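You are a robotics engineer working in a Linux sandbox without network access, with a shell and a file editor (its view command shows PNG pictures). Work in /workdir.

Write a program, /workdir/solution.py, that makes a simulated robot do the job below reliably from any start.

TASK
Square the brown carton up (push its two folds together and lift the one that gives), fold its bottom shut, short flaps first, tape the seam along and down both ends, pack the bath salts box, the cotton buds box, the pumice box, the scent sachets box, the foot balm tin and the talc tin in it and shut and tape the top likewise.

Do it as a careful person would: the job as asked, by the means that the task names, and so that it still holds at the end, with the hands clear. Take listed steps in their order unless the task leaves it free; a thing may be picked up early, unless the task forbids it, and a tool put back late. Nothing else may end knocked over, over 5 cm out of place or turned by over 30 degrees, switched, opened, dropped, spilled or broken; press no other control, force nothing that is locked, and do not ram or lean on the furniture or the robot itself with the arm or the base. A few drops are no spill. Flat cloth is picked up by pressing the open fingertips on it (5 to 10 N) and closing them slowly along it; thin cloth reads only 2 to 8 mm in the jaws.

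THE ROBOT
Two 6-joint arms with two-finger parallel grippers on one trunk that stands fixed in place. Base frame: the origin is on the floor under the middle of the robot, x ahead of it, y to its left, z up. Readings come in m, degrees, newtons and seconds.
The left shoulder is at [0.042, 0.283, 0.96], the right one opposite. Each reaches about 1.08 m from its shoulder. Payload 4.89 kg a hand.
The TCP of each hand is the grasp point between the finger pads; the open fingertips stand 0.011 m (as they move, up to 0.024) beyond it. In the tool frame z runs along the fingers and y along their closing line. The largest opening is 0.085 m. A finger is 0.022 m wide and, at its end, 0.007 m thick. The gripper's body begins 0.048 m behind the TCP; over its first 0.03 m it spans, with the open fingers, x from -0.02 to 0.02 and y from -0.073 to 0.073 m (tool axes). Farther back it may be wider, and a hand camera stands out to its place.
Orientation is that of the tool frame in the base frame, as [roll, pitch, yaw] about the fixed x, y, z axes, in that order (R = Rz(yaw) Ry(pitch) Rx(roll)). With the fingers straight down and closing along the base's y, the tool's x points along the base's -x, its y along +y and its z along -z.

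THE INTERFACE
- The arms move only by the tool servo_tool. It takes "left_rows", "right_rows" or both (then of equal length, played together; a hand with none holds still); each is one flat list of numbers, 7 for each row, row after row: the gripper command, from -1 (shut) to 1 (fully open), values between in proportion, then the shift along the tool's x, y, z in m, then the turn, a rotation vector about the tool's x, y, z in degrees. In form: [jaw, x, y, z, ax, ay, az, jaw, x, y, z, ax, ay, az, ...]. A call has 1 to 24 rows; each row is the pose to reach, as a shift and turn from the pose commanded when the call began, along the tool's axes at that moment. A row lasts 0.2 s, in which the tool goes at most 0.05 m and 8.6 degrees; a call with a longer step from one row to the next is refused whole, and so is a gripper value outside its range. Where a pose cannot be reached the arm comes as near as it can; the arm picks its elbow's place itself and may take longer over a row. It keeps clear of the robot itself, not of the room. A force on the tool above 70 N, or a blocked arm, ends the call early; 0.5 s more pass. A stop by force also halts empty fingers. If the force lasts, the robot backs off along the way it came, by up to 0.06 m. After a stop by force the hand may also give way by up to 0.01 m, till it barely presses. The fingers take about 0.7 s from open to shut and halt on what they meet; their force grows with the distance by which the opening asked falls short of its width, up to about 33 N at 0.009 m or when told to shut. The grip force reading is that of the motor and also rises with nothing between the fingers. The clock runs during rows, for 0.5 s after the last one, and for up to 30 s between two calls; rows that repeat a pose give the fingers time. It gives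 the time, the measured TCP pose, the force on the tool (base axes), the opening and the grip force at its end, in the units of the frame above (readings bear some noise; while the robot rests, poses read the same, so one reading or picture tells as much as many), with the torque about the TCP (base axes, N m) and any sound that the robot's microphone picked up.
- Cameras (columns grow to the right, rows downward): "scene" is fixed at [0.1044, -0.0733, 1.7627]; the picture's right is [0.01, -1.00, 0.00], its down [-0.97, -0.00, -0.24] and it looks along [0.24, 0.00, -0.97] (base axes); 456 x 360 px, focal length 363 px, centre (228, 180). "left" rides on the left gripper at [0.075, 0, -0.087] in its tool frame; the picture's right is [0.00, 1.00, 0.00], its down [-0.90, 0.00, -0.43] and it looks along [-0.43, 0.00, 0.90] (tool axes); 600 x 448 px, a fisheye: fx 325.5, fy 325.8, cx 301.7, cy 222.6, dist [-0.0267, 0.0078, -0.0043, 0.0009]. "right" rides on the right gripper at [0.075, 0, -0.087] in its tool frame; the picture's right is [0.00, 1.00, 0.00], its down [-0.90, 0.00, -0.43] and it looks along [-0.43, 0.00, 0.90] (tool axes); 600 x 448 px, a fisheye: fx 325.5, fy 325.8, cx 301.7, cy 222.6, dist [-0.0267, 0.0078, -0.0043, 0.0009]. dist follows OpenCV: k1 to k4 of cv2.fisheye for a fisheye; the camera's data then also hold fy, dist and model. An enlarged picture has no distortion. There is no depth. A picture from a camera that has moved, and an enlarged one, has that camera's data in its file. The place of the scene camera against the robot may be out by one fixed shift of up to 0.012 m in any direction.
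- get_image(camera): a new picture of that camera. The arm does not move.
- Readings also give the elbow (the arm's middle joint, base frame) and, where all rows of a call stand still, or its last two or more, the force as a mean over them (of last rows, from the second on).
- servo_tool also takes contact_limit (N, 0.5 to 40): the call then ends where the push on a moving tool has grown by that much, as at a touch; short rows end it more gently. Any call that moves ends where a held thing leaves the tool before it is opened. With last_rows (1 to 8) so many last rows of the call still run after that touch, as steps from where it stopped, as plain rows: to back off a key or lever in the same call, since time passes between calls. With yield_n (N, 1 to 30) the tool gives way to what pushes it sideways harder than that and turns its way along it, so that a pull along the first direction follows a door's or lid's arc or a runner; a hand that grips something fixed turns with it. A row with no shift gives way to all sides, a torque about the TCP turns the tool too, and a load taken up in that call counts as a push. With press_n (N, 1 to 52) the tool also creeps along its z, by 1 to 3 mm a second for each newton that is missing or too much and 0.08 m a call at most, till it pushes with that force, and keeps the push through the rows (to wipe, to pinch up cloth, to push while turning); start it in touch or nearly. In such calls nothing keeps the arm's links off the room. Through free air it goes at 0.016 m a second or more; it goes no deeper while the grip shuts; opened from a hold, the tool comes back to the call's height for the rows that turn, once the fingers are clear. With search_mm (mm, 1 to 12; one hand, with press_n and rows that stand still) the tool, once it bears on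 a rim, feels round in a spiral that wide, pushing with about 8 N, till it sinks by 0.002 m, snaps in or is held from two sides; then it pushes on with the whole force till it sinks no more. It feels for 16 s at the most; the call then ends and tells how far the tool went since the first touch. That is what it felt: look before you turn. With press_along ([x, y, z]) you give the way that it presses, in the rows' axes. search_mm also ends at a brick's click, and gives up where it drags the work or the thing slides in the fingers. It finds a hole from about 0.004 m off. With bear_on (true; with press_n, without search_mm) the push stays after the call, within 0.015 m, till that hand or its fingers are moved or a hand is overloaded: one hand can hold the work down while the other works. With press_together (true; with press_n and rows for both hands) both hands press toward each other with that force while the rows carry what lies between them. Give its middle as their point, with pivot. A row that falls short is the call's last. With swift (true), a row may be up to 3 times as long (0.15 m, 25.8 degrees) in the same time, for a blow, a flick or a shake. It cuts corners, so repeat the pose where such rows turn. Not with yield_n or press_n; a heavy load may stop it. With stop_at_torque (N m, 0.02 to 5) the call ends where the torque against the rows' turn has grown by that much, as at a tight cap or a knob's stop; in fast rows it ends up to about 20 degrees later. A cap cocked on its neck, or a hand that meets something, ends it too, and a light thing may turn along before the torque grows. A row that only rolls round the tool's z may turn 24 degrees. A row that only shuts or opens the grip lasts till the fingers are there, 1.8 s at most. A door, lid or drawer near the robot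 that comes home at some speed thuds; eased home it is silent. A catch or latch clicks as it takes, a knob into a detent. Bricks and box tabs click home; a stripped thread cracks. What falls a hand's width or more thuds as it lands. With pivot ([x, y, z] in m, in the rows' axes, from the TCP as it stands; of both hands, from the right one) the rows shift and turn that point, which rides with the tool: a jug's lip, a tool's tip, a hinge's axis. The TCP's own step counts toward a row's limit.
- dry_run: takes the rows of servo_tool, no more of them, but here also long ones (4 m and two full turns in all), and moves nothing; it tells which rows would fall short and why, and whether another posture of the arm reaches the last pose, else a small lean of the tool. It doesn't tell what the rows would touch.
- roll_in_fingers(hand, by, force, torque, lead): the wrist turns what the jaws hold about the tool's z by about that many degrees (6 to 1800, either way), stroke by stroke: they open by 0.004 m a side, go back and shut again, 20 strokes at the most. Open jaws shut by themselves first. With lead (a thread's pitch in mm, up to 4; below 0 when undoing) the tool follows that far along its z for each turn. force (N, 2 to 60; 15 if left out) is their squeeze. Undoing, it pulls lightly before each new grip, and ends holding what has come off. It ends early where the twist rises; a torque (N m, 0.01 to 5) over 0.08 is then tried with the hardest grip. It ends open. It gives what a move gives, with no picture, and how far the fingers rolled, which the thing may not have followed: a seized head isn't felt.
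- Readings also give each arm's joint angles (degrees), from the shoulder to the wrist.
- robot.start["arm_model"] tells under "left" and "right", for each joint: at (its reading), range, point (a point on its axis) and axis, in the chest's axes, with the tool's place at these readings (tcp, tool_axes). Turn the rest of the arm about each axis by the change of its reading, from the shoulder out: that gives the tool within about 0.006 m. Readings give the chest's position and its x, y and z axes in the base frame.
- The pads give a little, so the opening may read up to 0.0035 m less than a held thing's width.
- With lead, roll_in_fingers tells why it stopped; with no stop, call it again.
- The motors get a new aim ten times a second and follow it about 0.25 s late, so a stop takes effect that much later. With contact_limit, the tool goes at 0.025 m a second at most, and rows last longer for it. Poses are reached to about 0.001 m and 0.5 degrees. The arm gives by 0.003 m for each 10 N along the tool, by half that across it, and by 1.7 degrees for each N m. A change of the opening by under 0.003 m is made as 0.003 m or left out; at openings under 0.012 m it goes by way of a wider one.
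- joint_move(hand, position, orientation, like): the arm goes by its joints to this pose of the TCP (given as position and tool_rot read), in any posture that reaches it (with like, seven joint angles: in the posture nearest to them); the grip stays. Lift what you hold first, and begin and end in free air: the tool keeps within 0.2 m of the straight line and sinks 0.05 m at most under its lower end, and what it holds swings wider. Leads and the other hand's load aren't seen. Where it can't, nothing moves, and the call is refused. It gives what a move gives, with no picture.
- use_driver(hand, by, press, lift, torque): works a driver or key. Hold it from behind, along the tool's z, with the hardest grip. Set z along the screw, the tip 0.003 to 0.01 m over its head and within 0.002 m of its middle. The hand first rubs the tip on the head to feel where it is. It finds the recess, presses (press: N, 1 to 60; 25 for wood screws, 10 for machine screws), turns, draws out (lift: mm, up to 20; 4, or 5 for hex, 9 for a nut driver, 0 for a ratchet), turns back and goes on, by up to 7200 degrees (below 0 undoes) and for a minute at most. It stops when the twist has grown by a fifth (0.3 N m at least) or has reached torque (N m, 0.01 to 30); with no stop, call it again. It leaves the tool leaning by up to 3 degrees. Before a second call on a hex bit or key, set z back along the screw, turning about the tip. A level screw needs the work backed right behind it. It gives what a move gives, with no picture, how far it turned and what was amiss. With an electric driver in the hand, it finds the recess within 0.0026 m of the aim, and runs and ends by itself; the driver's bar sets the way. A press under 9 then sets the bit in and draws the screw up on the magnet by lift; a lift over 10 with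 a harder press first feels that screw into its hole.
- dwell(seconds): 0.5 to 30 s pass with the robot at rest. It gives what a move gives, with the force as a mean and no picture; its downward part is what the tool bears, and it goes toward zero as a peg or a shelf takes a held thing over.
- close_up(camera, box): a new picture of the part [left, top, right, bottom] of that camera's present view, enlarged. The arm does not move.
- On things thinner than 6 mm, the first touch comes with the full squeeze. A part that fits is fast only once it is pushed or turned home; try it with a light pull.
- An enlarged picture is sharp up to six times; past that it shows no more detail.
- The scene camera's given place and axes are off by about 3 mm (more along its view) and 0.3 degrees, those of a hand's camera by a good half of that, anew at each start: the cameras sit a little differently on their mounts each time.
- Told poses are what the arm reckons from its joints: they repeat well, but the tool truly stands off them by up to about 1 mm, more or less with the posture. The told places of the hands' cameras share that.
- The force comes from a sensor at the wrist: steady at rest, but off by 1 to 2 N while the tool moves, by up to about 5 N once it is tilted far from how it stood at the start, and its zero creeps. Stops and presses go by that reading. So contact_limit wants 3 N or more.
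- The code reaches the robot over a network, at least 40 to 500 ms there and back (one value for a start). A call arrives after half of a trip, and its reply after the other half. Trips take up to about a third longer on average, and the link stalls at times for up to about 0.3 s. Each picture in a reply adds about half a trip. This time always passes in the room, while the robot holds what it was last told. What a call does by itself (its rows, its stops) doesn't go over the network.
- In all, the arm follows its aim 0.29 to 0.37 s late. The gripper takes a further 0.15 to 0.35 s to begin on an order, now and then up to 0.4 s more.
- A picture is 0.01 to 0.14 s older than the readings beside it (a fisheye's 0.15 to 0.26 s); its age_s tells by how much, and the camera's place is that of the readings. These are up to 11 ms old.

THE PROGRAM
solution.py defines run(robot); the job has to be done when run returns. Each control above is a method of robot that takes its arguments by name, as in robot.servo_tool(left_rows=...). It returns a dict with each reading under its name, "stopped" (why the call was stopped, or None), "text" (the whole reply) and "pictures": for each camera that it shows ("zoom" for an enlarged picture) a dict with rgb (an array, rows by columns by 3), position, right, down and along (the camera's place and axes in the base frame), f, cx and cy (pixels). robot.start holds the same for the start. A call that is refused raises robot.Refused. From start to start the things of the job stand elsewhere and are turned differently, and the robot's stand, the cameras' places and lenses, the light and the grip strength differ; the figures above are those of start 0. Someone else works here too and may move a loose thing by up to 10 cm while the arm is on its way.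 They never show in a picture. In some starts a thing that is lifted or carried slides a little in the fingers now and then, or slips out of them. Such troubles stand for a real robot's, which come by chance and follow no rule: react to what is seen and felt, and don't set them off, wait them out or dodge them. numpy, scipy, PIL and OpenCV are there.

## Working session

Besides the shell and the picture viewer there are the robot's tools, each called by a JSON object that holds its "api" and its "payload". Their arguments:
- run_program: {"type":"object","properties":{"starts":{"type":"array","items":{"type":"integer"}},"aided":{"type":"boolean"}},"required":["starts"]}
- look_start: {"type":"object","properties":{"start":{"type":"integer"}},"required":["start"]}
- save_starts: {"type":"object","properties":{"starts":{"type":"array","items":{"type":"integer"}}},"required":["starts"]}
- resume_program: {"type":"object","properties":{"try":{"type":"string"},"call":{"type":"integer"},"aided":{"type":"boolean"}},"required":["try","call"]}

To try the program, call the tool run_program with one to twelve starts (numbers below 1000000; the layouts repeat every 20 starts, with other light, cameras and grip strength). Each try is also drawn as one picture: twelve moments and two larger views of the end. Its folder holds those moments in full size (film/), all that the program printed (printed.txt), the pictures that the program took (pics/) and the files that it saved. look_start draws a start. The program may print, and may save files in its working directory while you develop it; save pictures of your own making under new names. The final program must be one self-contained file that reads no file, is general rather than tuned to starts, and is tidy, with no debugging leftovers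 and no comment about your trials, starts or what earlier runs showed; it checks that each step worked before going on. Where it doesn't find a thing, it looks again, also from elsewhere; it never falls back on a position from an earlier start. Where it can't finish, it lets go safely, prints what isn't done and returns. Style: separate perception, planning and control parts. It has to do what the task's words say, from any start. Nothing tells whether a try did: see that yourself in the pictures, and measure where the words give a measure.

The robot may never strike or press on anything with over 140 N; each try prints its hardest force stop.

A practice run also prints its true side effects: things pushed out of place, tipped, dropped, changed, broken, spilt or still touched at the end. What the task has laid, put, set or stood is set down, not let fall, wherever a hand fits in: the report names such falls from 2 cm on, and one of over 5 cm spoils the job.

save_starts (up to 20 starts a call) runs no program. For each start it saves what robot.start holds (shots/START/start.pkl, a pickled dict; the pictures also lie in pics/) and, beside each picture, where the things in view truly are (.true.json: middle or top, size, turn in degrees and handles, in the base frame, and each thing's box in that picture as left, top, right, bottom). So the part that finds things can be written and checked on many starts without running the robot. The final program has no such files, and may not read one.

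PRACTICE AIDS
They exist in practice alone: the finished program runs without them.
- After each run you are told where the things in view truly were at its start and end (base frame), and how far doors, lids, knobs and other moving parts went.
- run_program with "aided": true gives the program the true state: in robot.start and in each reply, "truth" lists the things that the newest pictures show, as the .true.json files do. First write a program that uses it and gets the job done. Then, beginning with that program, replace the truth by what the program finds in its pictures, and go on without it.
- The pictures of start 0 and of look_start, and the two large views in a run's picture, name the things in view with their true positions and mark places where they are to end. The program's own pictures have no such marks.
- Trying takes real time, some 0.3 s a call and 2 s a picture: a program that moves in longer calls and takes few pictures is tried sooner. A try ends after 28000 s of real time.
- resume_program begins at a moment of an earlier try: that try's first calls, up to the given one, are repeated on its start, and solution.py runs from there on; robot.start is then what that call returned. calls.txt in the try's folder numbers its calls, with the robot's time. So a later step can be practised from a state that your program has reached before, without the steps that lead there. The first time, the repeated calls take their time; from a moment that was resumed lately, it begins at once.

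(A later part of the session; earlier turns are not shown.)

```bash
cd /workdir && cat src/s5_moves.py
```

```text
# ======================================================================================
# Planning: the hand poses of each step, in the frame of the thing worked on
# ======================================================================================

Key = namedtuple("Key", "tool opening")

# One way to do a step. phases is a list of lists of rows; a row gives a Key for one hand or both.
# bends tells for each hand which way its wrist is bent, load what the left hand holds.
Option = namedtuple("Option", "phases bends style load", defaults=(None, None))
UNBENT = {"left": 1, "right": 1}


def fingertips(point, back, camera_side, opening):
    """The hand with the middle of its fingertips at point, its wrist toward back."""
    z = -unit(back)
    x = unit(camera_side - z * (camera_side @ z))
    return Key(pose(point - z * finger_length(opening), np.column_stack([x, np.cross(z, x), z])), opening)


def leaning(out, angle):
    """The upright leant toward a level direction, and that direction dipped by as much."""
    return Z * cos(angle) + out * sin(angle), out * cos(angle) - Z * sin(angle)


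def moved(key, shift=0 * Z, opening=None):
    return Key(pose(shift) @ key.tool, key.opening if opening is None else opening)


def raised(row, height):
    return {hand: moved(key, height * Z) for hand, key in row.items()}


def within(frame, rows):
    return [{hand: Key(frame @ key.tool, key.opening) for hand, key in row.items()} for row in rows]


# ---- The flat carton

CREASE = np.array([HALF_WIDTH - HALF_LENGTH, 0, CARD])      # between the two lower panels

# The angles of the long and the short lower panel to the board, and the squeeze on each fold.
# The creases spring back, so the carton is bent well past square.
SQUARING = stages((0, 2, 0, 0.0035), (4, 10, 0, 0.003), (6, 22, 0, 0.001), (4, 30, 5, 0.001), (5, 33, 20, 0.001),
                  (7, 35, 40, 0.001), (4, 38, 52, 0.001), (6, 42, 68, 0.001), (6, 45, 85, 0.001), (2, 46, 89, 0.001))
LOWERING = stages((0, 46, 89, 0.001), (7, 38, 70, 0.001), (9, 20, 70, 0.001), (7, 6, 72, 0.001), (2, 3, 66, 0))


def drag_options(shift):
    """One hand pressed on the flat carton slides it: ready, touch, slide, leave."""
    options = []
    for hand, camera in product(HANDS, (X, -X)):
        start = fingertips(CREASE + 2 * CARD * Z, Z, camera, 0.051)
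        keys = moved(start, 0.04 * Z), start, moved(start, shift), moved(start, shift + 0.04 * Z)
        options.append(Option([[{hand: key}] for key in keys], {hand: 1}))
    return options


def squaring_option(hands):
    """The first hand takes the fold that gives: ready, beside, push, lift, lower, leave."""
    def row(long_angle, short_angle, squeeze):
        giving = CREASE + 2 * HALF_LENGTH * (X * cos(long_angle) + Z * sin(long_angle))
        other = CREASE + 2 * HALF_WIDTH * (Z * sin(short_angle) - X * cos(short_angle))
        outward = unit(giving - other) * (CARD * sin((long_angle + short_angle) / 2) - squeeze)
        keys = []
        for fold, end, angle, below in ((giving + outward, X, short_angle, 0.0025), (other - outward, -X, long_angle, 0.0015)):
            back, out = leaning(end, max(0.0, angle - 70))
            keys.append(fingertips(fold + 0.011 * out - below * back, back, out, 0.051))
        return dict(zip(hands, keys))

    beside, lowered = row(0.3, 0, -0.011), row(*LOWERING[-1])
    leave = [{hand: moved(lowered[hand], (out, 0, up)) for hand, (out, up) in zip(hands, shifts)}
             for shifts in (((0.015, 0), (-0.04, 0)), ((0.015, 0.06), (-0.06, 0.01)), ((0.015, 0.15), (-0.06, 0.06)))]
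    return Option([[raised(beside, 0.06)], [beside], [row(0.3, 0, SQUARING[0][2])],
                   [row(*values) for values in SQUARING], [row(*values) for values in LOWERING], leave], UNBENT)


# ---- Carrying and turning the carton

def carrying(start, end, share, lift=0.0):
    """The carton's frame on its way between two resting places, which may lie a quarter roll apart."""
    first, last, roll = start.frame(), end.frame(), end.roll - start.roll
    frame = blend(first, last, share)
    if roll:
        frame[2, 3] = BOARD_Z + start.height() * cos(90 * share) + end.height() * sin(90 * share)
    return pose(lift * Z) @ frame @ turned(X, roll * share)


Clasp = namedtuple("Clasp", "roll lean camera bend")


def clasp(hand, style, gap):
    """A hand's fingertips on the middle of its end wall, in the carton's frame."""
    out = -SIDE[hand] * X
    back, under = (turned(X, style.roll)[:3, :3] @ way for way in leaning(out, style.lean))
    return fingertips(out * (HALF_LENGTH + CARD + gap) + 0.011 * under, back, style.camera * under, 0.055)


def carry_option(start, end, styles, squeeze=0.0025, count=2):
    """In the base frame: ready, beside, clasp, carry in a number of rows, set down, leave."""
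    def at(share, gap, lift=0.0):
        return within(carrying(start, end, share, lift), [{hand: clasp(hand, style, gap) for hand, style in styles.items()}])

    carry = [at(share, -squeeze, 0.006)[0] for share in np.linspace(0, 1, count + 1)]
    return Option([at(0, 0.035, 0.05), at(0, 0.03), at(0, -squeeze), carry, at(1, -squeeze), at(1, 0.03) + at(1, 0.035, 0.05)],
                  {hand: style.bend for hand, style in styles.items()}, styles)


def carry_options(start, end, hand):
    """The ways in which one hand can take its part in carrying."""
    rolls = (start.roll - end.roll) / 2 + np.array([0, -15, 15, -30, 30, -45, 45])
    walls = carried(np.linalg.inv(start.frame()), surface(start.faces()))
    styles = [Clasp(roll, lean, camera, bend) for bend in (1, -1) for roll in rolls
              for lean, camera in ((38, 1), (48, -1), (28, 1), (55, 1), (65, -1))
              if ball_gap(carried(clasp(hand, Clasp(roll, lean, camera, bend), 0).tool, hand_balls(0.055)[:-12]), walls) > 0.006]
    return [carry_option(start, end, {hand: style}) for style in styles]


# ---- The flaps. These poses are given in the carton's mouth frame.

def flap_axes(out, angle):
    """The direction from a flap's crease to its edge, and that of its outer face."""
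    return leaning(out, -angle)


def short_flaps_option(skew, deepest):
    """Both hands square the carton by its short flaps and fold them: ready, beside, fold, leave."""
    def row(angle, gap=0.0, turn=0.0):
        keys = {}
        for hand in HANDS:
            end = -SIDE[hand] * X
            out = turned(Z, turn)[:3, :3] @ end
            (along, normal), (back, side) = flap_axes(out, angle), leaning(out, 25)
            point = end * HALF_LENGTH - SHORT_DROP * Z + 0.062 * along + normal * (CARD / 2 + gap + 0.011 * abs(side @ normal))
            keys[hand] = fingertips(point, back, side, 0.0595)
        return keys

    fold = stages((0, 0, 0.01, skew), (2, 0, 0, skew), (3, 3, 0, skew), (4, 6, 0, 0), (round(deepest / 5), deepest, 0, 0))
    leave = [row(angle) for angle in np.arange(deepest, 55, -10)] + [raised(row(55, 0.01), 0.06)]
    return Option([[raised(row(0, 0.025, skew), 0.05)], [row(0, 0.025, skew)], [row(*values) for values in fold], leave], UNBENT)


def long_flaps_option(pincher, first, keep_camera, push_camera, bend):
    """One hand keeps the short flaps down while the other folds a long flap by its end; the first
    then pushes the second long flap and presses both: ready, keep, pinch, fold, cross over, push,
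    let go, press, leave.
    """
    keeper, end = HANDS[pincher == "left"], -SIDE[pincher] * X

    def keep(height):
        return {keeper: fingertips(-0.022 * first * Y + height * Z, Z, keep_camera * Y, MOST_OPEN)}

    def pinch(angle, away=0.0, opening=0.0):
        along, normal = flap_axes(first * Y, angle)
        back = along * cos(60) + end * sin(60)
        centre = first * HALF_WIDTH * Y + normal * CARD / 2 + 0.061 * along + 0.103 * end + away * back
        return {pincher: fingertips(centre - finger_length(opening) * back, back, end, opening)}

    def push(angle, gap=0.0, up=0.0):
        along, normal = flap_axes(-first * Y, angle)
        point = -first * (HALF_WIDTH - 0.02) * Y + 0.055 * along + normal * (CARD + gap) + up * Z - 0.01 * end
        return {keeper: fingertips(point, Z, push_camera * X, 0.04)}

    above, over = keep(0.1)[keeper], push(0, 0.015, 0.045)[keeper]
    cross = [{keeper: Key(blend(above.tool, over.tool, share), over.opening)} for share in (0.5, 1)]
    return Option([
        [{**keep(0.1), **pinch(0, 0.07, 0.04)}],
        [{**keep(0.04), **pinch(0, 0, 0.04)}, keep(-0.007)],
        [pinch(0)],
        [pinch(angle) for angle in range(5, 71, 5)],
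        [keep(0.1)] + cross + [push(0, 0.015)],
        [push(0, 0.007)] + [push(angle) for angle in range(0, 71, 5)],
        [pinch(70, 0, 0.013)] * 3 + [pinch(70, 0.07, 0.013)],
        [push(angle) for angle in (75, 80, 85, 88, 90)],
        [push(90, 0, 0.08)]], {pincher: bend, keeper: 1}, (pincher, keeper))


LONG_FLAPS_OPTIONS = [long_flaps_option(*style) for style in product(HANDS, *[(1, -1)] * 4)]


# ---- The tape. Strokes run from the right hand's end to the left hand's; these poses are given in
# the mouth frame turned round, so that x runs with the stroke.

STROKE = turned(Z, 180)
STROKE_BEND = -1
WALL_AT, TOP_AT = HALF_LENGTH + CARD + ROLLER_RADIUS, CARD + ROLLER_RADIUS    # the roller's middle in touch
LEG, HAND_OVER, TOP_END = 0.056, -0.055, 0.106
START_SLOPE, TOP_SLOPE, END_SLOPE = 48, 75, 153
GIVE_ALONG, GIVE_ACROSS = 0.0003, 0.002    # m/N at the roller, along and across its line to the grip
GUN_BALLS = np.array([(x, GUN_GRIP[1], 0, 0.017) for x in np.linspace(-0.14, -0.04, 5)]
                     + [(*(GUN_ROLL + 0.028 * (X * cos(a) + Y * sin(a))), 0.032) for a in range(0, 360, 60)]
                     + [(0.1, -0.03, 0, 0.03), (0.128, -0.04, 0, 0.029)])

# Round a corner the roller goes unpressed, as it would catch in the creases: along, height, slope.
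FIRST_CORNER = stages((0, -WALL_AT - 0.002, -0.003, START_SLOPE), (2, -WALL_AT, 0.008, 56), (2, 0.007 - WALL_AT, 0.016, 65),
                      (2, -TOP_END, TOP_AT + 0.003, TOP_SLOPE))
SECOND_CORNER = stages((0, 0.108, TOP_AT + 0.002, 78), (4, 0.119, TOP_AT, 105), (4, WALL_AT + 0.005, 0.005, 130),
                       (4, WALL_AT + 0.005, -0.008, END_SLOPE))
TEARING = stages((0, WALL_AT + 0.005, -LEG, END_SLOPE), (4, WALL_AT + 0.03, -LEG, 135), (5, WALL_AT + 0.08, 0.03, 125))


def gun_in_hand(lean):
    """The gun's frame in the axes of a hand that took its handle, leaning toward the handle's end."""
    back, side = leaning(-X, lean)
    return np.linalg.inv(fingertips(GUN_GRIP - finger_length(0) * back, back, side, 0).tool)


def gun_option(in_hand, bend):
    """In the gun's frame: ready, at the handle, lifted."""
    key = Key(np.linalg.inv(in_hand), 0.055)
    return Option([[{"left": moved(key, height * Z)}] for height in (0.07, 0, 0.07)], {"left": bend}, in_hand)


def gun_axes(slope):
    """slope is the angle by which the gun points below the direction of the stroke."""
    return np.column_stack([X * cos(slope) - Z * sin(slope), -X * sin(slope) - Z * cos(slope), Y])


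def rolling(in_hand, along, height, slope, push=0 * Z):
    """The left hand with the gun's roller at a place on the seam's plane, pushing with a force."""
    gun = pose(X * along + Z * height, gun_axes(slope)) @ pose(-GUN_ROLLER)
    return {"left": Key(pose(gun_give(slope) @ push) @ gun @ np.linalg.inv(in_hand), 0.0)}


def gun_give(slope):
    """How far the hand must go past the touch for each newton of push."""
    lever = gun_axes(slope) @ unit(GUN_ROLLER - GUN_GRIP)
    return GIVE_ACROSS * np.eye(3) + (GIVE_ALONG - GIVE_ACROSS) * np.outer(lever, lever)


def holding(along, across, heading, lean, camera, opening):
    """The right hand with its fingertips on the shut flaps."""
    back, side = leaning(X * cos(heading) + Y * sin(heading), lean)
    return fingertips(np.array([along, across, CARD + 0.011 * sin(lean)]), back, camera * side, opening)


def taping_parts(in_hand):
    """Options for the gun's whole way, for the hand that holds both flaps down at first, and for
    the hand that holds the carton from beside the tape once that keeps them shut.
    """
    def gun(*places):
        return [rolling(in_hand, *place) for place in places]

    def helped(keys, rows):
        clear = [key for key in keys if box_gap(carried(key.tool, hand_balls(key.opening)[:-12]), [shut]) > 0.008]
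        return [Option([[{**rows[0], "right": moved(key, 0.07 * Z)}], [{"right": key}]] + [[row] for row in rows[1:]],
                       {"left": STROKE_BEND, "right": bend}, key, load) for key in clear for bend in (1, -1)]

    load, shut = carried(in_hand, GUN_BALLS), Box(pose(-0.1 * Z), np.array([HALF_LENGTH + CARD, HALF_WIDTH + CARD, 0.1 + CARD]))
    before = gun((-WALL_AT - 0.03, -LEG, START_SLOPE), FIRST_CORNER[0], FIRST_CORNER[-1], (HAND_OVER, TOP_AT, TOP_SLOPE))
    after = before[-1:] + gun((0.03, TOP_AT, TOP_SLOPE), *SECOND_CORNER[::4], TEARING[0], TEARING[-1])
    holders = [holding(0.05, 0, heading, lean, camera, 0.08)
               for heading, lean, camera in product((0, -25, -45, -135), (0, 20, 35), (1, -1))]
    braces = [holding(along, -0.055, heading, lean, camera, 0.021)
              for along, heading, lean, camera in product((-0.04, 0.03), (-60, -90, -120), (35, 50, 65), (1, -1))]
    return ([Option([[row] for row in before + after], {"left": STROKE_BEND}, None, load)],
            helped(holders, before), helped(braces, after))


# ---- The goods

def good_balls(name):
    length, width, height = GOODS[name].size
    return np.array([(x * (length - height) / 2, y * (width - height) / 2, height / 2, 0.7 * height) for x in (1, -1) for y in (1, -1)])


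def good_grip(name, lean, camera):
    """A hand round a good's width, in the good's frame."""
    _, width, height = GOODS[name].size
    back, side = leaning(X, lean)
    return fingertips((height - 0.022 + 0.007 * abs(sin(lean))) * Z, back, camera * side, width)


def pick_option(hand, grip, yaw, spare):
    """In the good's frame, with the fingers wider than it by spare: ready, round it, lifted."""
    key = Key(turned(Z, yaw) @ grip.tool, grip.opening + spare)
    return Option([[{hand: moved(key, height * Z)}] for height in (0.07, 0, 0.07)], {hand: 1}, grip)


def place_options(name, hand, level):
    """In the carton's frame, onto something at a level: ready, set down, leave."""
    walls = [Box(pose(side * (half + 0.05) * axis + FLAP / 2 * Z), (0.15, 0.15, HALF_HEIGHT + FLAP / 2) - 0.1 * axis)
             for side in (1, -1) for half, axis in ((HALF_LENGTH - 0.004, X), (HALF_WIDTH, Y))]
    heights = np.linspace(HALF_HEIGHT + FLAP + 0.03, level, 6)
    options = []
    for lean, camera in product(range(-36, 37, 12), (1, -1)):
        grip = good_grip(name, lean, camera)
        keys = [moved(grip, (GOODS[name].place, 0, height)) for height in heights]
        if box_gap(carried(np.array([key.tool for key in keys]), hand_balls(0.055)), walls).min() > 0.004:
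            options.append(Option([[{hand: key}] for key in (keys[0], keys[-1], keys[0])], {hand: 1}, grip))
    return options
```

```bash
cd /workdir && cat src/s6_plan.py src/s7_rig.py
```

```text
# ======================================================================================
# Planning: choosing among options, places and routes
# ======================================================================================

PLENTY, ENOUGH = 0.025, 0.008      # clearances


class Setback(Exception):
    """Something did not go as planned."""


def samples(option):
    """The keys of each hand at up to three rows of each phase."""
    state, rows = {}, []
    for phase in option.phases:
        chosen = np.linspace(-1, len(phase) - 1, 4)[1:].round().clip(0)
        for index, row in enumerate(phase):
            state = {**state, **row}
            rows += [state] * (index in chosen)
    return {hand: [row[hand] for row in rows] for hand in option.bends}


def clearance(frames, options, boxes, own=None):
    """The least clearance of options (columns) that are carried out in some frames (rows).

    own is the box of the thing worked on, in those frames; the arms must keep off it, the hands not.
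    """
    keys, load = [samples(option) for option in options], options[0].load
    room, joints, openings = np.full(len(frames) * len(options), PLENTY), {}, {}
    for hand in options[0].bends:
        tools = np.asarray(frames)[:, None, None] @ np.array([[key.tool for key in each[hand]] for each in keys])
        angles = inverse(hand, tools, np.array([[option.bends[hand]] for option in options])).reshape(len(room), -1, 6)
        leap = np.nan_to_num(np.abs(np.diff(angles, axis=1))).max((1, 2), initial=0)
        swing = np.nan_to_num(np.abs(angles[..., 4])).min(-1)
        room = np.minimum.reduce([room, joint_room(angles).min(-1), 0.002 * (swing - LEAST_SWING), 0.002 * (140 - leap)])
        joints[hand] = angles
        openings[hand] = np.tile([[key.opening for key in each[hand]] for each in keys], (len(frames), 1))
    frames = np.repeat(frames, len(options), 0)
    for row in range(angles.shape[1]):
        alive = np.flatnonzero(room > 0)
        for part in (alive[first:first + 500] for first in range(0, len(alive), 500)):
            arms = [Arm(hand, joints[hand][part, row], openings[hand][part, row], load if hand == "left" else None) for hand in joints]
            gaps = [ball_gap(arms[0].balls, arms[1].balls)] if len(arms) > 1 else []
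            for arm in arms:
                gaps += [arm.own_room(), level_room(arm.body), box_gap(arm.balls[:, 17:], boxes)]
                gaps += [box_gap(arm.links[:, 17:], [Box(frames[part] @ own.frame, own.half)])] if own else []
            room[part] = np.minimum.reduce([room[part]] + gaps)
    return room.reshape(-1, len(options))


def choose(frame, options, boxes, own=None):
    """The first option with ample clearance, or else that with the most, and its clearance."""
    room = np.concatenate([clearance([frame], list(alike), boxes, own)[0] for _, alike in groupby(options, lambda o: set(o.bends))])
    best = np.argmax(np.minimum(room, 2 * ENOUGH))
    return options[best], room[best]


# A step is a list of parts, each a list of options, in a frame that lies at offset from the carton's middle.
Step = namedtuple("Step", "offset parts boxes")
MOUTH = pose(HALF_HEIGHT * Z)


def solid(offset):
    """The carton with its flaps up, in the frame of a step."""
    return Box(np.linalg.inv(offset), np.array([HALF_LENGTH, HALF_WIDTH, HALF_HEIGHT + 0.03]))


def step_room(cartons, step):
    frames = np.array([carton.frame() @ step.offset for carton in cartons])
    room = np.minimum(box_gap(np.array([surface(carton.faces()) for carton in cartons]), step.boxes), PLENTY)
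    for options in step.parts:
        alive = np.flatnonzero(room > 0)
        if len(alive):
            room[alive] = np.minimum(room[alive], clearance(frames[alive], options, step.boxes, solid(step.offset)).max(-1))
    return room


def spots(carton, board, boxes):
    """The carton at those places on the board where it stands clear of other things."""
    found = []
    for frame in around(board, np.arange(-0.09, 0.061, 0.03), np.arange(-0.12, 0.161, 0.04), range(-140, -59, 10)):
        spot = carton._replace(x=frame[0, 3], y=frame[1, 3], yaw=yaw_of(frame))
        balls = surface(spot.faces())
        foot = apply(np.linalg.inv(board), balls[balls[:, 2] < BOARD_Z + 0.01, :3])
        if (np.abs(foot[:, :2]) < BOARD_HALF).all() and box_gap(balls, boxes) > 0.015:
            found.append(spot)
    return found


def plan_carry(start, end, steps, board, boxes, least=0.0):
    """Where and how to carry the carton, so that it lies as end does and the coming steps have room.

    The first step must get more clearance than least. Gives the place and the option, or None.
    """
    places = spots(end, board, boxes)
    score = np.array([-0.004 * distance - 0.00002 * angle for distance, angle in (apart(start.frame(), place.frame()) for place in places)])
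    room = np.full(len(places), PLENTY)
    for index, step in enumerate(steps):
        alive = np.flatnonzero(room > 0)
        if len(alive):
            room[alive] = np.minimum(room[alive], step_room([places[i] for i in alive], step))
        score += 0.7 ** index * (np.maximum(room, 0) + np.clip(room, 0, ENOUGH) + ENOUGH * (room > 0))
        score[(room <= least) & (index == 0)] = -np.inf
    best, plan, walls = -np.inf, None, carried(np.linalg.inv(start.frame()), surface(start.faces()))
    for index in np.argsort(-score)[:40]:
        if score[index] <= best:
            break
        way = np.array([carrying(start, places[index], share) for share in (0.25, 0.5, 0.75)])
        if box_gap(carried(way, walls), boxes).min() > 0.004:
            styles, room = plan_clasp(start, places[index], boxes)
            worth = score[index] + 4 * min(room - 1.5 * ENOUGH, 0)
            if room > 0 and worth > best:
                best, plan = worth, (places[index], styles)
    return plan


def plan_clasp(start, end, boxes):
    styles = {}
    for hand in HANDS:
        option, room = choose(pose(), carry_options(start, end, hand), boxes)
        styles.update(option.style)
        if room <= 0:
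            return styles, room
    return styles, clearance([pose()], [carry_option(start, end, styles)], boxes)[0, 0]


def plan_drag(flat, option, board, boxes):
    """The shift, in the flat carton's frame, that gives the hands room to square it."""
    shifts = grid((0.09, 0.06), 0.01).reshape(-1, 3)
    frames, balls = flat @ pose(shifts, np.tile(np.eye(3), (len(shifts), 1, 1))), surface(FLAT_FACES)
    over = (np.abs(apply(np.linalg.inv(board) @ frames, balls[:, :3])[..., :2]) - BOARD_HALF).max((1, 2))
    room = np.minimum(clearance(frames, [option], boxes)[:, 0], box_gap(carried(frames, balls), boxes))
    worth = np.minimum(room, ENOUGH + 0.004) - 0.02 * np.linalg.norm(shifts, axis=-1) - 0.2 * np.maximum(over, 0)
    return shifts[np.argmax(worth)]


def plan_gun_grip(gun, boxes):
    """How to take the gun: as upright as the arm's reach allows."""
    options = [gun_option(gun_in_hand(lean), bend) for lean in (0, 12, 24) for bend in (STROKE_BEND, -STROKE_BEND)]
    return options[np.argmax(np.minimum(clearance([gun], options, boxes)[0], 1.5 * ENOUGH))]


def plan_packing(name, good, carton, level, boxes):
    """The options for picking a good and for placing it, with one grip, and their clearance."""
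    ways, plans = list(product(range(0, 360, 20 if GOODS[name].round else 180), (0.02, 0.014, 0.009))), []
    for hand in HANDS:
        places = place_options(name, hand, level)
        for place, place_room in zip(places, clearance([carton.frame()], places, boxes, solid(pose()))[0]):
            picks = [pick_option(hand, place.style, *way) for way in ways]
            for pick, (_, spare), room in zip(picks, ways, clearance([good], picks, boxes + [carton.box()])[0]):
                effort = span(first_joints(pick, good)[hand], first_joints(place, carton.frame())[hand]) + 3 * pick.style.tool[2, 2]
                room = min(room, place_room, spare / 2)
                plans.append((room - 0.001 * np.nan_to_num(effort), pick, place, room))
    return max(plans, key=lambda plan: plan[0])[1:]


def first_joints(option, frame):
    return {hand: inverse(hand, frame @ key.tool, option.bends[hand]) for hand, key in option.phases[0][0].items()}


# ---- Viewpoints

CAMERA_IN_HAND = np.array([0.075, 0, -0.087])
CLEAR_SIGHT = turned(Y, -11)       # along its z the hand's camera looks past the fingers
SWEEP = np.array([0.012, 0.012, 0.010, 0.006, 0.005, 0.003])      # how far a degree of each joint moves the arm


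def span(first, second):
    return np.linalg.norm((first - second) * SWEEP, axis=-1)


def viewpoint(hand, joints, target, distance, used, boxes, other):
    """Joint angles near the given ones from which a hand sees a target, and not along used directions."""
    views = [(-back, turned(Z, heading)[:3, :3] @ side)
             for heading, lean in product(range(0, 360, 30), (15, 30, 45))
             for back in [leaning(X * cos(heading) + Y * sin(heading), lean)[0]] for side in (X, Y, -X, -Y)]
    sight, side = np.moveaxis(views, 1, 0)
    side = unit(side - sight * (side * sight).sum(-1, keepdims=True))
    tools = pose(target - distance * sight, np.stack([side, np.cross(sight, side), sight], -1)) @ CLEAR_SIGHT.T @ pose(-CAMERA_IN_HAND)
    angles, sight = np.concatenate([inverse(hand, tools, bend) for bend in (1, -1)]), np.tile(sight, (2, 1))
    arm = Arm(hand, angles, MOST_OPEN)
    room = np.minimum.reduce([arm.own_room(), box_gap(arm.balls, boxes), ball_gap(arm.balls, other.balls)])
    likeness = np.max(sight @ np.reshape(list(used) + [0 * Z], (-1, 3)).T, -1)
    cost = np.nan_to_num(span(angles, joints)) + 10 * np.maximum(likeness - cos(50), 0) + 100 * np.maximum(PLENTY - room, 0)
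    cost[np.nan_to_num(np.abs(angles[:, 4])) < 2 * LEAST_SWING] = np.inf
    return angles[np.argmin(cost)], sight[np.argmin(cost)]


# ---- Routes

class Router:
    """Finds a free way between two postures of both arms, each given as 2 x 6 joint angles."""

    def __init__(self, start, goal, openings, loads, boxes):
        self.ends, self.openings, self.loads, self.boxes = np.array([start, goal]), openings, loads, boxes
        self.at_ends, self.wanted = self.gaps(self.ends), PLENTY

    def gaps(self, postures):
        arms = [Arm(hand, postures[:, i], self.openings[hand], self.loads[hand]) for i, hand in enumerate(HANDS)]
        gaps = [gap for arm in arms for gap in (arm.own_room(), box_gap(arm.balls, self.boxes), level_room(arm.balls))]
        return np.column_stack(gaps + [ball_gap(arms[0].balls, arms[1].balls)])

    def free(self, postures):
        """Near the ends, hardly more clearance is asked for than there is at the ends themselves."""
        away = span(postures[:, None], self.ends)
        away = np.concatenate([np.repeat(away, 3, -1), away.max(-1, keepdims=True)], -1)
        return (self.gaps(postures) > np.minimum(self.wanted, (self.at_ends - 0.003 + 5 * self.wanted * away).min(1))).all(-1)

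    @staticmethod
    def line(first, second, step=0.02):
        return np.linspace(first, second, int(span(first, second).max() / step) + 2)[1:]

    def advance(self, first, second):
        """The farthest free posture on the line toward second, and whether that is second itself."""
        line = self.line(first, second)
        count = np.argmin(np.append(self.free(line), False))
        return (second, True) if count == len(line) else (line[count - 2] if count > 1 else first, False)

    def route(self):
        """Grow a tree of ways from either end till they meet; then cut the corners."""
        random, trees = np.random.default_rng(0), [[[end]] for end in self.ends]
        spread = np.array([1, 1, 1, 2, 2, 2]) * (span(*self.ends) > 0)[:, None]
        target = self.ends[0]
        for attempt in range(1500):
            self.wanted, chains = np.interp(attempt, (100, 600), (PLENTY, ENOUGH)), []
            for tree in trees if attempt % 2 == 0 else trees[::-1]:
                chain = min(tree, key=lambda known: span(known[-1], target).sum())
                target, met = self.advance(chain[-1], target)
                chains.append(chain + [target])
                tree.append(chains[-1])
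            if met:
                first, second = chains[::1 - 2 * (attempt % 2)]
                return self.shortened(first + second[::-1], random)
            target = self.ends[0] + random.random() * (self.ends[1] - self.ends[0])
            target = np.clip(target + random.normal(size=(2, 6)) * spread * random.uniform(3, 35), JOINT_LOW, JOINT_HIGH)
        raise Setback("there is no free way for the arms")

    def shortened(self, corners, random):
        path = np.concatenate([corners[:1]] + [self.line(*pair) for pair in zip(corners, corners[1:])])
        for _ in range(40 * (len(corners) > 5)):
            first, last = np.sort(random.integers(-len(path) // 4, len(path) * 5 // 4, 2).clip(0, len(path) - 1))
            line = self.line(path[first], path[last])
            if len(line) < last - first and self.free(line).all():
                path = np.concatenate([path[:first + 1], line, path[last + 1:]])
        return path


# ======================================================================================
# Control: the robot
# ======================================================================================

ROW_SHIFT, ROW_TURN, ROWS_A_CALL = 0.04, 8.0, 24
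PARKED = np.array([-15.0, -12, 95, 83, 90, -15])       # joint angles: high up, beside the work


class Rig:
    """The robot's controls in terms of keys, with its latest readings."""

    def __init__(self, robot):
        self.robot, self.reading, self.heard = robot, robot.start, set()
        self.loads = dict.fromkeys(HANDS)
        self.aim = {hand: Key(self.tool(hand), self.opening(hand)) for hand in HANDS}

    def tool(self, hand):
        return pose(self.reading[hand + "_position"], Rotation.from_euler("xyz", self.reading[hand + "_tool_rot"], degrees=True).as_matrix())

    def joints(self, hand):
        return np.delete(self.reading[hand + "_joint angles"], 2)

    def force(self, hand):
        return np.array(self.reading[hand + "_ft_force"])

    def opening(self, hand):
        return min(self.reading[hand + "_opening"], MOST_OPEN)

    def arm(self, hand):
        return Arm(hand, self.joints(hand)[None], self.opening(hand), self.loads[hand])

    def settle(self, *hands):
        """Take the poses as read for the commanded ones."""
        for hand in hands:
            self.aim[hand] = Key(self.tool(hand), self.aim[hand].opening)

    def send(self, rows, **limits):
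        """One call. Gives why it ended early, if so."""
        numbers = {hand + "_rows": [float(value) for row in rows for value in (
            2 * row[hand].opening / MOST_OPEN - 1, *np.concatenate(difference(self.aim[hand].tool, row[hand].tool)))] for hand in rows[0]}
        self.reading = self.robot.servo_tool(**numbers, **limits)
        self.heard.update(re.findall(r"rip|snap|thud", "".join(re.findall(r"heard:.*", self.reading["text"]))))
        self.aim.update(rows[-1])
        stop = self.reading["stopped"] or ("out of reach" if "hand out of reach" in self.reading["text"] else None)
        if stop:
            self.settle(*HANDS)
        return stop

    def paced(self, rows, step, rest):
        """Fill in rows so that none is longer than step, and add some at rest."""
        state = {hand: self.aim[hand] for hand in HANDS if any(hand in row for row in rows)}
        filled = []
        for row in rows:
            row = {**state, **row}
            count = max(max(np.divide(apart(state[hand].tool, row[hand].tool), (step, ROW_TURN))) for hand in row)
            filled += [{hand: Key(blend(state[hand].tool, row[hand].tool, share), row[hand].opening) for hand in row}
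                       for share in np.linspace(0, 1, int(count) + 2)[1:]]
            state = row
        return filled + [state] * rest

    def play(self, rows, step=ROW_SHIFT, rest=0, touch=None):
        """Go through rows. With touch, end where the hands meet that force, and tell if they did."""
        limits = {"contact_limit": touch} if touch else {}
        waiting = self.paced(rows, step, rest)
        while waiting:
            sent, waiting = waiting[:ROWS_A_CALL], waiting[ROWS_A_CALL:]
            stop = self.send(sent, **limits)
            if not stop:
                continue
            lost = re.search(r"row (\d+) \((\w+) hand\): the held thing left", stop)
            if lost and self.loads[lost[2]] is None:        # a hand that only pressed on something left it
                waiting = self.paced(sent[int(lost[1]) - 1:] + waiting, step, 0)
            elif touch and "changed" in stop:
                return True
            else:
                raise Setback(stop)
        return False

    def grip(self, hand, opening):
        self.play([{hand: moved(self.aim[hand], opening=opening)}], rest=3)

    def bear(self, hand, force):
        """Press down with a hand and leave it pressing; force is as the wrist reads it."""
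        along = (self.aim[hand].tool[:3, :3].T @ -Z).tolist()
        self.send([{hand: self.aim[hand]}] * 12, press_n=float(force), press_along=along, bear_on=True)
        self.settle(hand)

    def back_off(self, hand, shift):
        """Take a hand out of touch."""
        self.settle(hand)
        self.play([{hand: moved(self.aim[hand], shift)}], step=0.02, rest=2)
        self.settle(hand)

    def travel(self, goals, boxes, openings=None):
        """Go through free air to joint angles."""
        openings = {**{hand: self.aim[hand].opening for hand in HANDS}, **(openings or {})}
        widths = {hand: max(openings[hand], self.opening(hand)) for hand in HANDS}
        for _ in range(3):
            start = np.array([self.joints(hand) for hand in HANDS])
            goal = np.array([goals.get(hand, self.joints(hand)) for hand in HANDS])
            path = Router(start, goal, widths, self.loads, boxes).route()
            if self.follow(path, {hand: openings[hand] for hand in goals}):
                return self.settle(*goals)
        raise Setback("the arms do not follow their route")

    def follow(self, path, openings):
        """Run along a path of postures; tell whether the joints kept to it."""
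        tools = {hand: forward(hand, path[:, HANDS.index(hand)])[0] for hand in openings}
        marks = [0]
        for index in range(1, len(path)):
            beyond = min(index + 1, len(path) - 1)
            lengths = [np.divide(apart(way[marks[-1]], way[beyond]), (ROW_SHIFT, ROW_TURN)).max() for way in tools.values()]
            if index == beyond or max(lengths + [span(path[marks[-1]], path[beyond]).max() / 0.08]) > 1:
                marks.append(index)
        for first in range(1, len(marks), ROWS_A_CALL - 4):
            part = marks[first:first + ROWS_A_CALL - 4]
            rows = [{hand: Key(tools[hand][index], openings[hand]) for hand in tools} for index in part]
            self.play(rows, step=1.2 * ROW_SHIFT, rest=2 * (part[-1] == marks[-1]))
            if span(path[part[-1]], [self.joints(hand) for hand in HANDS]).max() > 0.06:
                return False
        return True

    def view(self, camera, board):
        picture = self.robot.get_image(camera=camera)["pictures"][camera]
        return View(picture, np.concatenate([self.arm(hand).balls[0] for hand in HANDS]), board)
```

```bash
cd /workdir && cat src/s8_job.py
```

```text
# ======================================================================================
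# Control: looking
# ======================================================================================

CARTON = "carton"
SURE = 0.6      # support from which a thing counts as found


class Scene:
    """What is known of the things, and the looking that keeps it up to date."""

    def __init__(self, rig):
        self.rig, self.board, self.carton = rig, None, None
        self.frames = {}        # of the rigid things that lie on the board

    def boxes(self, *without):
        if self.board is None:
            return [Box(pose((0.8, 0, BOARD_Z)), np.array([0.6, 1.0, 0.28]))]
        boxes = {name: rigid_box(name, frame) for name, frame in self.frames.items()}
        if self.carton:
            boxes[CARTON] = self.carton.box()
        return behind(self.board) + [box for name, box in boxes.items() if name not in without]

    def look(self, targets, distance, used):
        """Pictures of a point for each hand, from directions that are not yet in used."""
        goals = dict.fromkeys(HANDS, PARKED)
        for hand, target in targets.items():
            other = HANDS[hand == "left"]
            goals[hand], sight = viewpoint(hand, self.rig.joints(hand), target, distance, used, self.boxes(),
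                                           Arm(other, goals[other][None], MOST_OPEN))
            used.append(sight)
        self.rig.travel(goals, self.boxes(), dict.fromkeys(targets, MOST_OPEN))
        return [self.rig.view(hand, self.board) for hand in targets]

    def survey(self):
        """Find the board and everything on it."""
        self.rig.play([{hand: moved(key, max(0.0, 1.12 - key.tool[2, 3]) * Z) for hand, key in self.rig.aim.items()}])
        self.rig.travel(dict.fromkeys(HANDS, PARKED), self.boxes())
        overview = self.rig.view("scene", None)
        flat = search_flat([overview], pose((0.6, 0.1, BOARD_Z)), (0.45, 0.65)).thing
        self.board = find_board([overview], flat).thing
        overview.balance(self.board)
        self.frames[FLAT] = flat
        ends, used = {hand: apply(self.board, [0.27 * SIDE[hand] * Y])[0] for hand in HANDS}, []
        views = self.look(ends, 0.42, used) + self.look(ends, 0.42, used)
        self.board = find_rigid(views, BOARD_FACES, DARK, around(self.board, acrosses=(-0.08, -0.04, 0, 0.04, 0.08))).thing
        for name in RIGID:
            found = search(views, self.board, name)
            self.frames[name] = found.thing
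            if found.support < SURE:
                self.locate(name)
            if name not in GOODS:
                for view in views:
                    view.hide(apply(self.frames[name], RIGID[name].hull))

    def locate(self, name):
        """Find a rigid thing where it was last seen, or else anywhere on the board."""
        used = []
        for distance in (0.36, 0.45, 0.5):
            target = self.frames[name][:3, 3]
            hand = "left" if apply(np.linalg.inv(self.board), [target])[0, 1] > 0 else "right"
            if name == FLAT:
                views = self.look(dict.fromkeys(HANDS, target), distance + 0.06, used)
            else:
                views = self.look({hand: target}, distance, used) + self.look({hand: target}, distance, used)
            found = max(self.near(name, views), search(views, self.board, name), key=lambda found: found.merit)
            self.frames[name] = giving_fold_ahead(views, found.thing) if name == FLAT else found.thing
            if found.support > SURE:
                return
        raise Setback(f"the {name} is not to be seen")

    def near(self, name, views):
        return find_rigid(views, RIGID[name].faces, RIGID[name].colour, [self.frames[name]] * 2)

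    def confirm(self, name, *hands):
        """Check from where the hands hover that a thing still lies there, and refine its place."""
        found = self.near(name, [self.rig.view(hand, self.board) for hand in hands])
        shift, angle = apart(self.frames[name], found.thing)
        if found.support < SURE or shift > 0.015:
            return False
        self.frames[name] = found.thing
        return True

    def locate_carton(self, *others):
        """Find the opened carton, which is as expected or else in one of the other states."""
        used = []
        for wide in (False, True, True):
            views = self.look(dict.fromkeys(HANDS, self.carton.frame()[:3, 3]), 0.42 + 0.06 * wide, used)
            found = max((find_carton(views, carton, wide) for carton in (self.carton, *others)), key=lambda found: found.merit)
            if found.support > SURE:
                self.carton = found.thing
                return
        raise Setback("the carton is not to be seen as it should be")


# ======================================================================================
# Control: the job
# ======================================================================================

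TRIES = 3
CLASP_FORCE, HOLD_FORCE, WALL_FORCE, TOP_FORCE, DRAG_FORCE = 15.0, 24.0, 5.5, 7.0, 7.0
AJAR = 90 * SPRING_BACK     # long flaps that were pressed shut and let go


class Job:
    def __init__(self, robot):
        self.rig = Rig(robot)
        self.scene = Scene(self.rig)
        self.gun_home = self.gun_grip = None
        self.packed = []
        self.set_down = None        # how to put back what a hand holds

    def run(self):
        scene = self.scene
        steps = [("find the things", self.survey), ("square the carton up", self.square),
                 ("turn its bottom up", lambda: self.turn(180, self.closing_steps())),
                 ("fold the bottom's short flaps", self.fold_short_flaps), ("fold its long flaps", self.fold_long_flaps),
                 ("tape the bottom", self.tape),
                 ("turn the carton upright", lambda: self.turn(0, [self.packing_step()] + self.closing_steps())),
                 *[(f"pack the {name}", lambda name=name: self.pack(name)) for name in GOODS],
                 ("fold the top's short flaps", self.fold_short_flaps), ("fold its long flaps", self.fold_long_flaps),
                 ("tape the top", self.tape)]
        for index, (_, step) in enumerate(steps):
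            trouble = self.attempt(step)
            if trouble:
                print(f"Stopped: {trouble}. Not done: " + "; ".join(title for title, _ in steps[index:]) + ".")
                break
        self.attempt(lambda: self.rig.travel(dict.fromkeys(HANDS, PARKED), scene.boxes()))

    def attempt(self, step):
        """Do a step, getting clear and looking anew after each setback. Gives the last trouble, if it failed."""
        trouble = None
        for _ in range(TRIES):
            try:
                if trouble and self.scene.carton:
                    self.scene.locate_carton()
                return step()
            except (Setback, self.rig.robot.Refused) as setback:
                trouble = str(setback)
                self.get_clear()
        return trouble

    def get_clear(self):
        """Take the hands off the work and put back what they hold."""
        rig = self.rig
        try:
            rig.settle(*HANDS)
            rig.play([{hand: moved(key, opening=key.opening if rig.loads[hand] is not None else max(key.opening, 0.015))
                       for hand, key in rig.aim.items()}], rest=3)
            rig.play([{hand: moved(key, (key.tool[2, 3] < BOARD_Z + 0.25) * (0.1 * Z if rig.loads[hand] is not None else 0.05 * (Z - key.tool[:3, 2])))
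                       for hand, key in rig.aim.items()}], step=0.015, rest=2)
            if self.set_down:
                self.set_down()
        except (Setback, rig.robot.Refused) as setback:
            print(f"While getting clear: {setback}")

    # ---- Common moves

    def pick_option(self, frame, options, own=None, without=()):
        option, room = choose(frame, options, self.scene.boxes(CARTON, *without), own)
        if room <= 0:
            raise Setback("the arms have no room")
        return option

    def approach(self, option, frame):
        """Travel to an option's first row, with an idle hand out of the way. Gives its phases in the base frame."""
        openings = {hand: key.opening for hand, key in option.phases[0][0].items() if self.rig.loads[hand] is None}
        self.rig.travel({**dict.fromkeys(HANDS, PARKED), **first_joints(option, frame)}, self.scene.boxes(), openings)
        return [within(frame, phase) for phase in option.phases]

    def forces(self):
        return {hand: self.rig.force(hand) for hand in HANDS}

    def squeeze(self, free):
        """How hard the hands push toward each other, given what they read in free air."""
        inward = unit(self.rig.tool("right")[:3, 3] - self.rig.tool("left")[:3, 3])
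        return np.mean([SIDE[hand] * (free[hand] - self.rig.force(hand)) @ inward for hand in HANDS])

    # ---- What the coming steps need

    def deepest_fold(self):
        """How far the short flaps can be bent in, so that they spring back no more than need be."""
        return 112 if self.packed else 142

    def closing_steps(self):
        boxes = self.scene.boxes(CARTON, *(GOODS if self.scene.carton.bottom[1] else ()))
        return [Step(MOUTH, [[short_flaps_option(0, self.deepest_fold())]], boxes), Step(MOUTH, [LONG_FLAPS_OPTIONS], boxes),
                Step(MOUTH @ STROKE, taping_parts(self.gun_grip.style), boxes)]

    def packing_step(self):
        waiting = [name for name in GOODS if name not in self.packed]
        elbow_room = [Box(box.frame, box.half + (0.08, 0.08, 0)) for name in waiting for box in [rigid_box(name, self.scene.frames[name])]]
        stacks = {GOODS[name].place: place_options(name, "right", -HALF_HEIGHT) for name in waiting}
        return Step(pose(), list(stacks.values()), self.scene.boxes(CARTON) + elbow_room)

    def turning_step(self, carton, sense):
        parts = [carry_options(carton, carton._replace(roll=carton.roll + sense), hand) for hand in HANDS]
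        return Step(np.linalg.inv(carton.frame()), parts, self.scene.boxes(CARTON))

    def make_way(self, steps):
        """Shift the carton if the first of the coming steps lacks room where it stands."""
        carton, scene = self.scene.carton, self.scene
        room = step_room([carton], steps[0])[0]
        if room < ENOUGH:
            plan = plan_carry(carton, carton, steps, scene.board, scene.boxes(CARTON), max(0.0, room + 0.003))
            if plan:
                self.carry(*plan)

    # ---- The steps

    def survey(self):
        self.scene.survey()
        self.gun_home = self.scene.frames[GUN]
        self.gun_grip = plan_gun_grip(self.gun_home, self.scene.boxes(GUN))

    def square(self):
        rig, scene = self.rig, self.scene
        if scene.carton:
            return
        for _ in range(TRIES):
            scene.locate(FLAT)
            flat = scene.frames[FLAT]
            gives_left = (np.linalg.inv(scene.board) @ flat)[1, 0] > 0
            option = squaring_option(HANDS if gives_left else HANDS[::-1])
            shift = plan_drag(flat, option, scene.board, scene.boxes(FLAT))
            if not shift.any() or choose(flat, [option], scene.boxes(FLAT))[1] >= ENOUGH:
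                break
            self.drag(shift)
        else:
            scene.locate(FLAT)
            flat = scene.frames[FLAT]
        _, beside, push, lift, lower, leave = self.approach(self.pick_option(flat, [option], without=[FLAT]), flat)
        rig.play([raised(beside[0], 0.015)], step=0.02)
        if rig.play(beside, step=0.004, rest=2, touch=6):
            raise Setback("something is in the way beside the carton")
        free = self.forces()
        rig.play(push, step=0.005, rest=2)
        if self.squeeze(free) < 3:
            raise Setback("the folds are not between the hands")
        rig.play(lift + lower)
        middle = apply(flat, [0.047 * X])[0]
        scene.carton = Carton(*middle[:2], yaw_of(flat) + 180 * gives_left, 22, -90 if gives_left else 90, (0, 0), (0, 0))
        del scene.frames[FLAT]
        rig.play(leave, step=0.012)
        try:
            scene.locate_carton()
        except Setback:
            scene.carton, scene.frames[FLAT] = None, flat
            raise

    def drag(self, shift):
        rig, flat = self.rig, self.scene.frames[FLAT]
        option = self.pick_option(flat, drag_options(shift), without=[FLAT])
        self.approach(option, flat)
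        hand, = option.bends
        free, touch = rig.force(hand), within(flat, option.phases[1])[0]
        rig.play([raised(touch, 0.008)], step=0.015)
        if not rig.play([raised(touch, -0.008)], step=0.002, touch=4):
            raise Setback("the flat carton is not felt")
        rig.bear(hand, DRAG_FORCE + free[2])
        depth = 0.0003 * DRAG_FORCE * Z
        rig.play([{hand: moved(rig.aim[hand], flat[:3, :3] @ shift + 0 * depth)}], step=0.006, rest=1)
        self.scene.frames[FLAT] = flat @ pose(shift)
        rig.back_off(hand, 0.04 * Z)

    def turn(self, roll, steps):
        """Roll the carton about its seam, a quarter at a time, toward a place that suits the coming steps."""
        scene = self.scene
        for _ in range(4):
            carton = scene.carton
            missing = (roll - carton.roll) % 360
            if not missing:
                return
            for sense in {90: (90,), 180: (90, -90), 270: (-90,)}[missing]:
                end = carton._replace(roll=carton.roll + sense)
                plan = plan_carry(carton, end, [self.turning_step(end, sense)] if missing == 180 else steps, scene.board, scene.boxes(CARTON))
                if plan:
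                    self.carry(*plan)
                    break
            else:
                self.make_way([self.turning_step(carton, sense)])
        raise Setback("there is no room to turn the carton, or it does not stay turned")

    def carry(self, end, styles):
        rig, scene, start = self.rig, self.scene, self.scene.carton
        count = int(max(abs(end.roll - start.roll) / 5, *np.divide(apart(start.frame(), end.frame()), (0.012, 4)))) + 1
        rig.play(self.approach(carry_option(start, end, styles), pose())[1], step=0.02, rest=2)
        free, squeeze = self.forces(), 0.002
        for _ in range(4):
            _, _, hold, carry, lower, leave = carry_option(start, end, styles, squeeze, count).phases
            rig.play(hold, step=0.005, rest=2)
            missing = CLASP_FORCE - self.squeeze(free)
            if abs(missing) < 3:
                break
            squeeze += 0.0002 * missing
        else:
            raise Setback("the carton is not between the hands")
        rig.play(carry)
        rig.play(lower, step=0.002)
        scene.carton = end
        rig.play(leave[:1], step=0.006)
        rig.play(leave[1:])
        scene.locate_carton(end._replace(roll=start.roll))

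    def fold_short_flaps(self):
        rig, scene = self.rig, self.scene
        self.make_way(self.closing_steps())
        carton, deepest = scene.carton, self.deepest_fold()
        option = short_flaps_option(-carton.skew if carton.roll % 360 else carton.skew, deepest)
        _, beside, fold, leave = self.approach(self.pick_option(carton.mouth(), [option]), carton.mouth())
        rig.play(beside, step=0.02)
        if rig.play(fold, touch=30):
            raise Setback("the short flaps jam")
        rig.play(leave)
        scene.carton = carton.folded(deepest * SPRING_BACK, 0)._replace(skew=0)
        scene.locate_carton(carton)
        if not scene.carton.upper()[0]:
            raise Setback("the short flaps stand up again")

    def fold_long_flaps(self):
        rig, scene = self.rig, self.scene
        self.make_way(self.closing_steps()[1:])
        carton = scene.carton
        option = self.pick_option(carton.mouth(), LONG_FLAPS_OPTIONS, solid(MOUTH))
        _, keep, pinch, fold, cross, push, let_go, press, leave = self.approach(option, carton.mouth())
        rig.play(keep, step=0.012)
        rig.play(pinch, rest=4)
        for rows, step, touch in ((fold, 0.01, 30), (cross, 0.02, None), (push, 0.01, 30), (let_go, 0.02, None), (press, 0.01, 35)):
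            if rig.play(rows, step, touch=touch):
                raise Setback("the long flaps jam")
        rig.play(leave, step=0.012)
        scene.carton = carton.folded(85, AJAR)
        scene.locate_carton(carton)
        if not scene.carton.upper()[1]:
            raise Setback("the long flaps stand up again")

    def tape(self):
        scene = self.scene
        self.make_way(self.closing_steps()[2:])
        frame = scene.carton.mouth() @ STROKE
        _, holders, braces = taping_parts(self.gun_grip.style)
        holder, brace = (self.pick_option(frame, options, solid(MOUTH), [GUN]) for options in (holders, braces))
        self.take_gun()
        ajar = scene.carton
        self.lay_strip(frame, holder, brace)
        self.put_gun_back()
        scene.locate_carton(ajar)

    def take_gun(self):
        rig, scene = self.rig, self.scene
        scene.locate(GUN)
        self.approach(self.gun_grip, scene.frames[GUN])
        if not scene.confirm(GUN, "left"):
            raise Setback("the gun has moved")
        _, at, lifted = (within(scene.frames[GUN], phase) for phase in self.gun_grip.phases)
        rig.play([raised(at[0], 0.03)], step=0.02)
        if rig.play(at, step=0.005, touch=8):
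            raise Setback("something is in the way at the gun's handle")
        rig.grip("left", 0.0)
        if abs(rig.opening("left") - HANDLE_WIDTH) > 0.003:
            rig.grip("left", 0.055)
            raise Setback("the handle is not in the fingers")
        self.gun_home = scene.frames.pop(GUN)
        rig.loads["left"], self.set_down = carried(self.gun_grip.style, GUN_BALLS), self.put_gun_back
        rig.play([{"left": moved(lifted[0]["left"], opening=0.0)}], step=0.015)

    def put_gun_back(self):
        self.put_down("left", self.approach(self.gun_grip, self.gun_home), 0.055)
        self.scene.frames[GUN] = self.gun_home

    def put_down(self, hand, phases, opening):
        """Lower what a hand holds till it is felt to stand, let go and leave."""
        rig, held = self.rig, self.rig.aim[hand].opening
        _, [down], [leave] = phases
        rig.play([{hand: moved(down[hand], 0.012 * Z, held)}], step=0.02, rest=1)
        rig.play([{hand: moved(down[hand], -0.012 * Z, held)}], step=0.002, touch=3.5)
        rig.loads[hand] = self.set_down = None
        rig.grip(hand, opening)
        rig.play([{hand: moved(leave[hand], opening=opening)}], step=0.02)

    def hold_down(self, key):
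        """Bring the right hand down on the flaps and leave it pressing."""
        free = self.rig.force("right")
        if self.rig.play([{"right": key}], step=0.012, touch=35):
            raise Setback("the flaps do not go down")
        self.rig.bear("right", HOLD_FORCE + free[2])

    def lay_strip(self, frame, holder, brace):
        """One strip, from low on the first end wall over the seam and down the other end wall."""
        rig, in_hand = self.rig, self.gun_grip.style

        def roll(places, offset, push=0 * Z, rest=0):
            rig.play(within(frame @ pose(offset), [rolling(in_hand, *place, push) for place in places]), 0.01, rest)
            if rig.opening("left") > HANDLE_WIDTH + 0.0015:
                raise Setback("the gun turns in the fingers")

        def press(place, offset, push):
            """Feel for the face at place; gives how far it lies from where it was thought to be."""
            way, force = unit(push), np.linalg.norm(push)
            offset = offset - 0.003 * way
            roll([place], offset - 0.002 * way, rest=3)
            free = rig.force("left")
            for _ in range(7):
                roll([place], offset, push, rest=3)
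                missing = force - (free - rig.force("left")) @ frame[:3, :3] @ way
                if abs(missing) < 1:
                    return offset
                offset = offset + way * np.clip(missing * way @ gun_give(place[2]) @ way, -0.003, 0.003)
            raise Setback("the roller does not meet the carton")

        self.hold_down(self.approach(holder, frame)[1][0]["right"])
        offset = press((-WALL_AT, -LEG, START_SLOPE), 0 * Z, WALL_FORCE * X)
        roll([(-WALL_AT, -0.005, START_SLOPE)], offset, WALL_FORCE * X)
        roll(FIRST_CORNER, offset)
        offset = press((-TOP_END, TOP_AT, TOP_SLOPE), offset, -TOP_FORCE * Z)
        roll([(HAND_OVER, TOP_AT, TOP_SLOPE)], offset, -TOP_FORCE * Z)
        self.scene.carton = self.scene.carton.folded(90, 90)
        rig.back_off("right", 0.06 * Z)
        ready = moved(brace.style, 0.05 * Z)
        rig.travel({"right": inverse("right", frame @ ready.tool, brace.bends["right"])}, self.scene.boxes(), {"right": ready.opening})
        self.hold_down(Key(frame @ brace.style.tool, brace.style.opening))
        roll([(HAND_OVER, TOP_AT, TOP_SLOPE), (TOP_END, TOP_AT, TOP_SLOPE)], offset, -TOP_FORCE * Z)
        roll(SECOND_CORNER, offset)
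        offset = press((WALL_AT, -0.008, END_SLOPE), offset * X, -WALL_FORCE * X)
        roll([(WALL_AT, -LEG, END_SLOPE)], offset, -WALL_FORCE * X)
        roll(TEARING, offset)
        rig.back_off("right", 0.05 * Z)

    def pack(self, name):
        rig, scene, good = self.rig, self.scene, GOODS[name]
        self.make_way([self.packing_step()])
        level = 2 * CARD - scene.carton.height() + sum(GOODS[other].size[2] for other in self.packed if GOODS[other].place == good.place)
        for _ in range(TRIES):
            pick, place, room = plan_packing(name, scene.frames[name], scene.carton, level, scene.boxes(CARTON, name))
            if room <= 0:
                raise Setback(f"there is no room to take the {name}")
            hand, = pick.bends
            self.approach(pick, scene.frames[name])
            if scene.confirm(name, hand):
                break
            scene.locate(name)
        else:
            raise Setback(f"the {name} does not stay in its place")
        home = scene.frames[name]
        ready, at, lifted = (within(home, phase) for phase in pick.phases)
        rig.play(ready + [raised(at[0], good.size[2])], step=0.02)
        if rig.play(at, step=0.005, touch=6):
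            raise Setback(f"something is in the way at the {name}")
        held = good.size[1] - 0.005
        rig.grip(hand, held)
        del scene.frames[name]
        rig.loads[hand] = carried(np.linalg.inv(pick.style.tool), good_balls(name))
        rig.play([{hand: moved(lifted[0][hand], opening=held)}], step=0.015)
        self.put_down(hand, self.approach(place, scene.carton.frame()), good.size[1] + 0.008)
        self.packed.append(name)


def run(robot):
    Job(robot).run()
```

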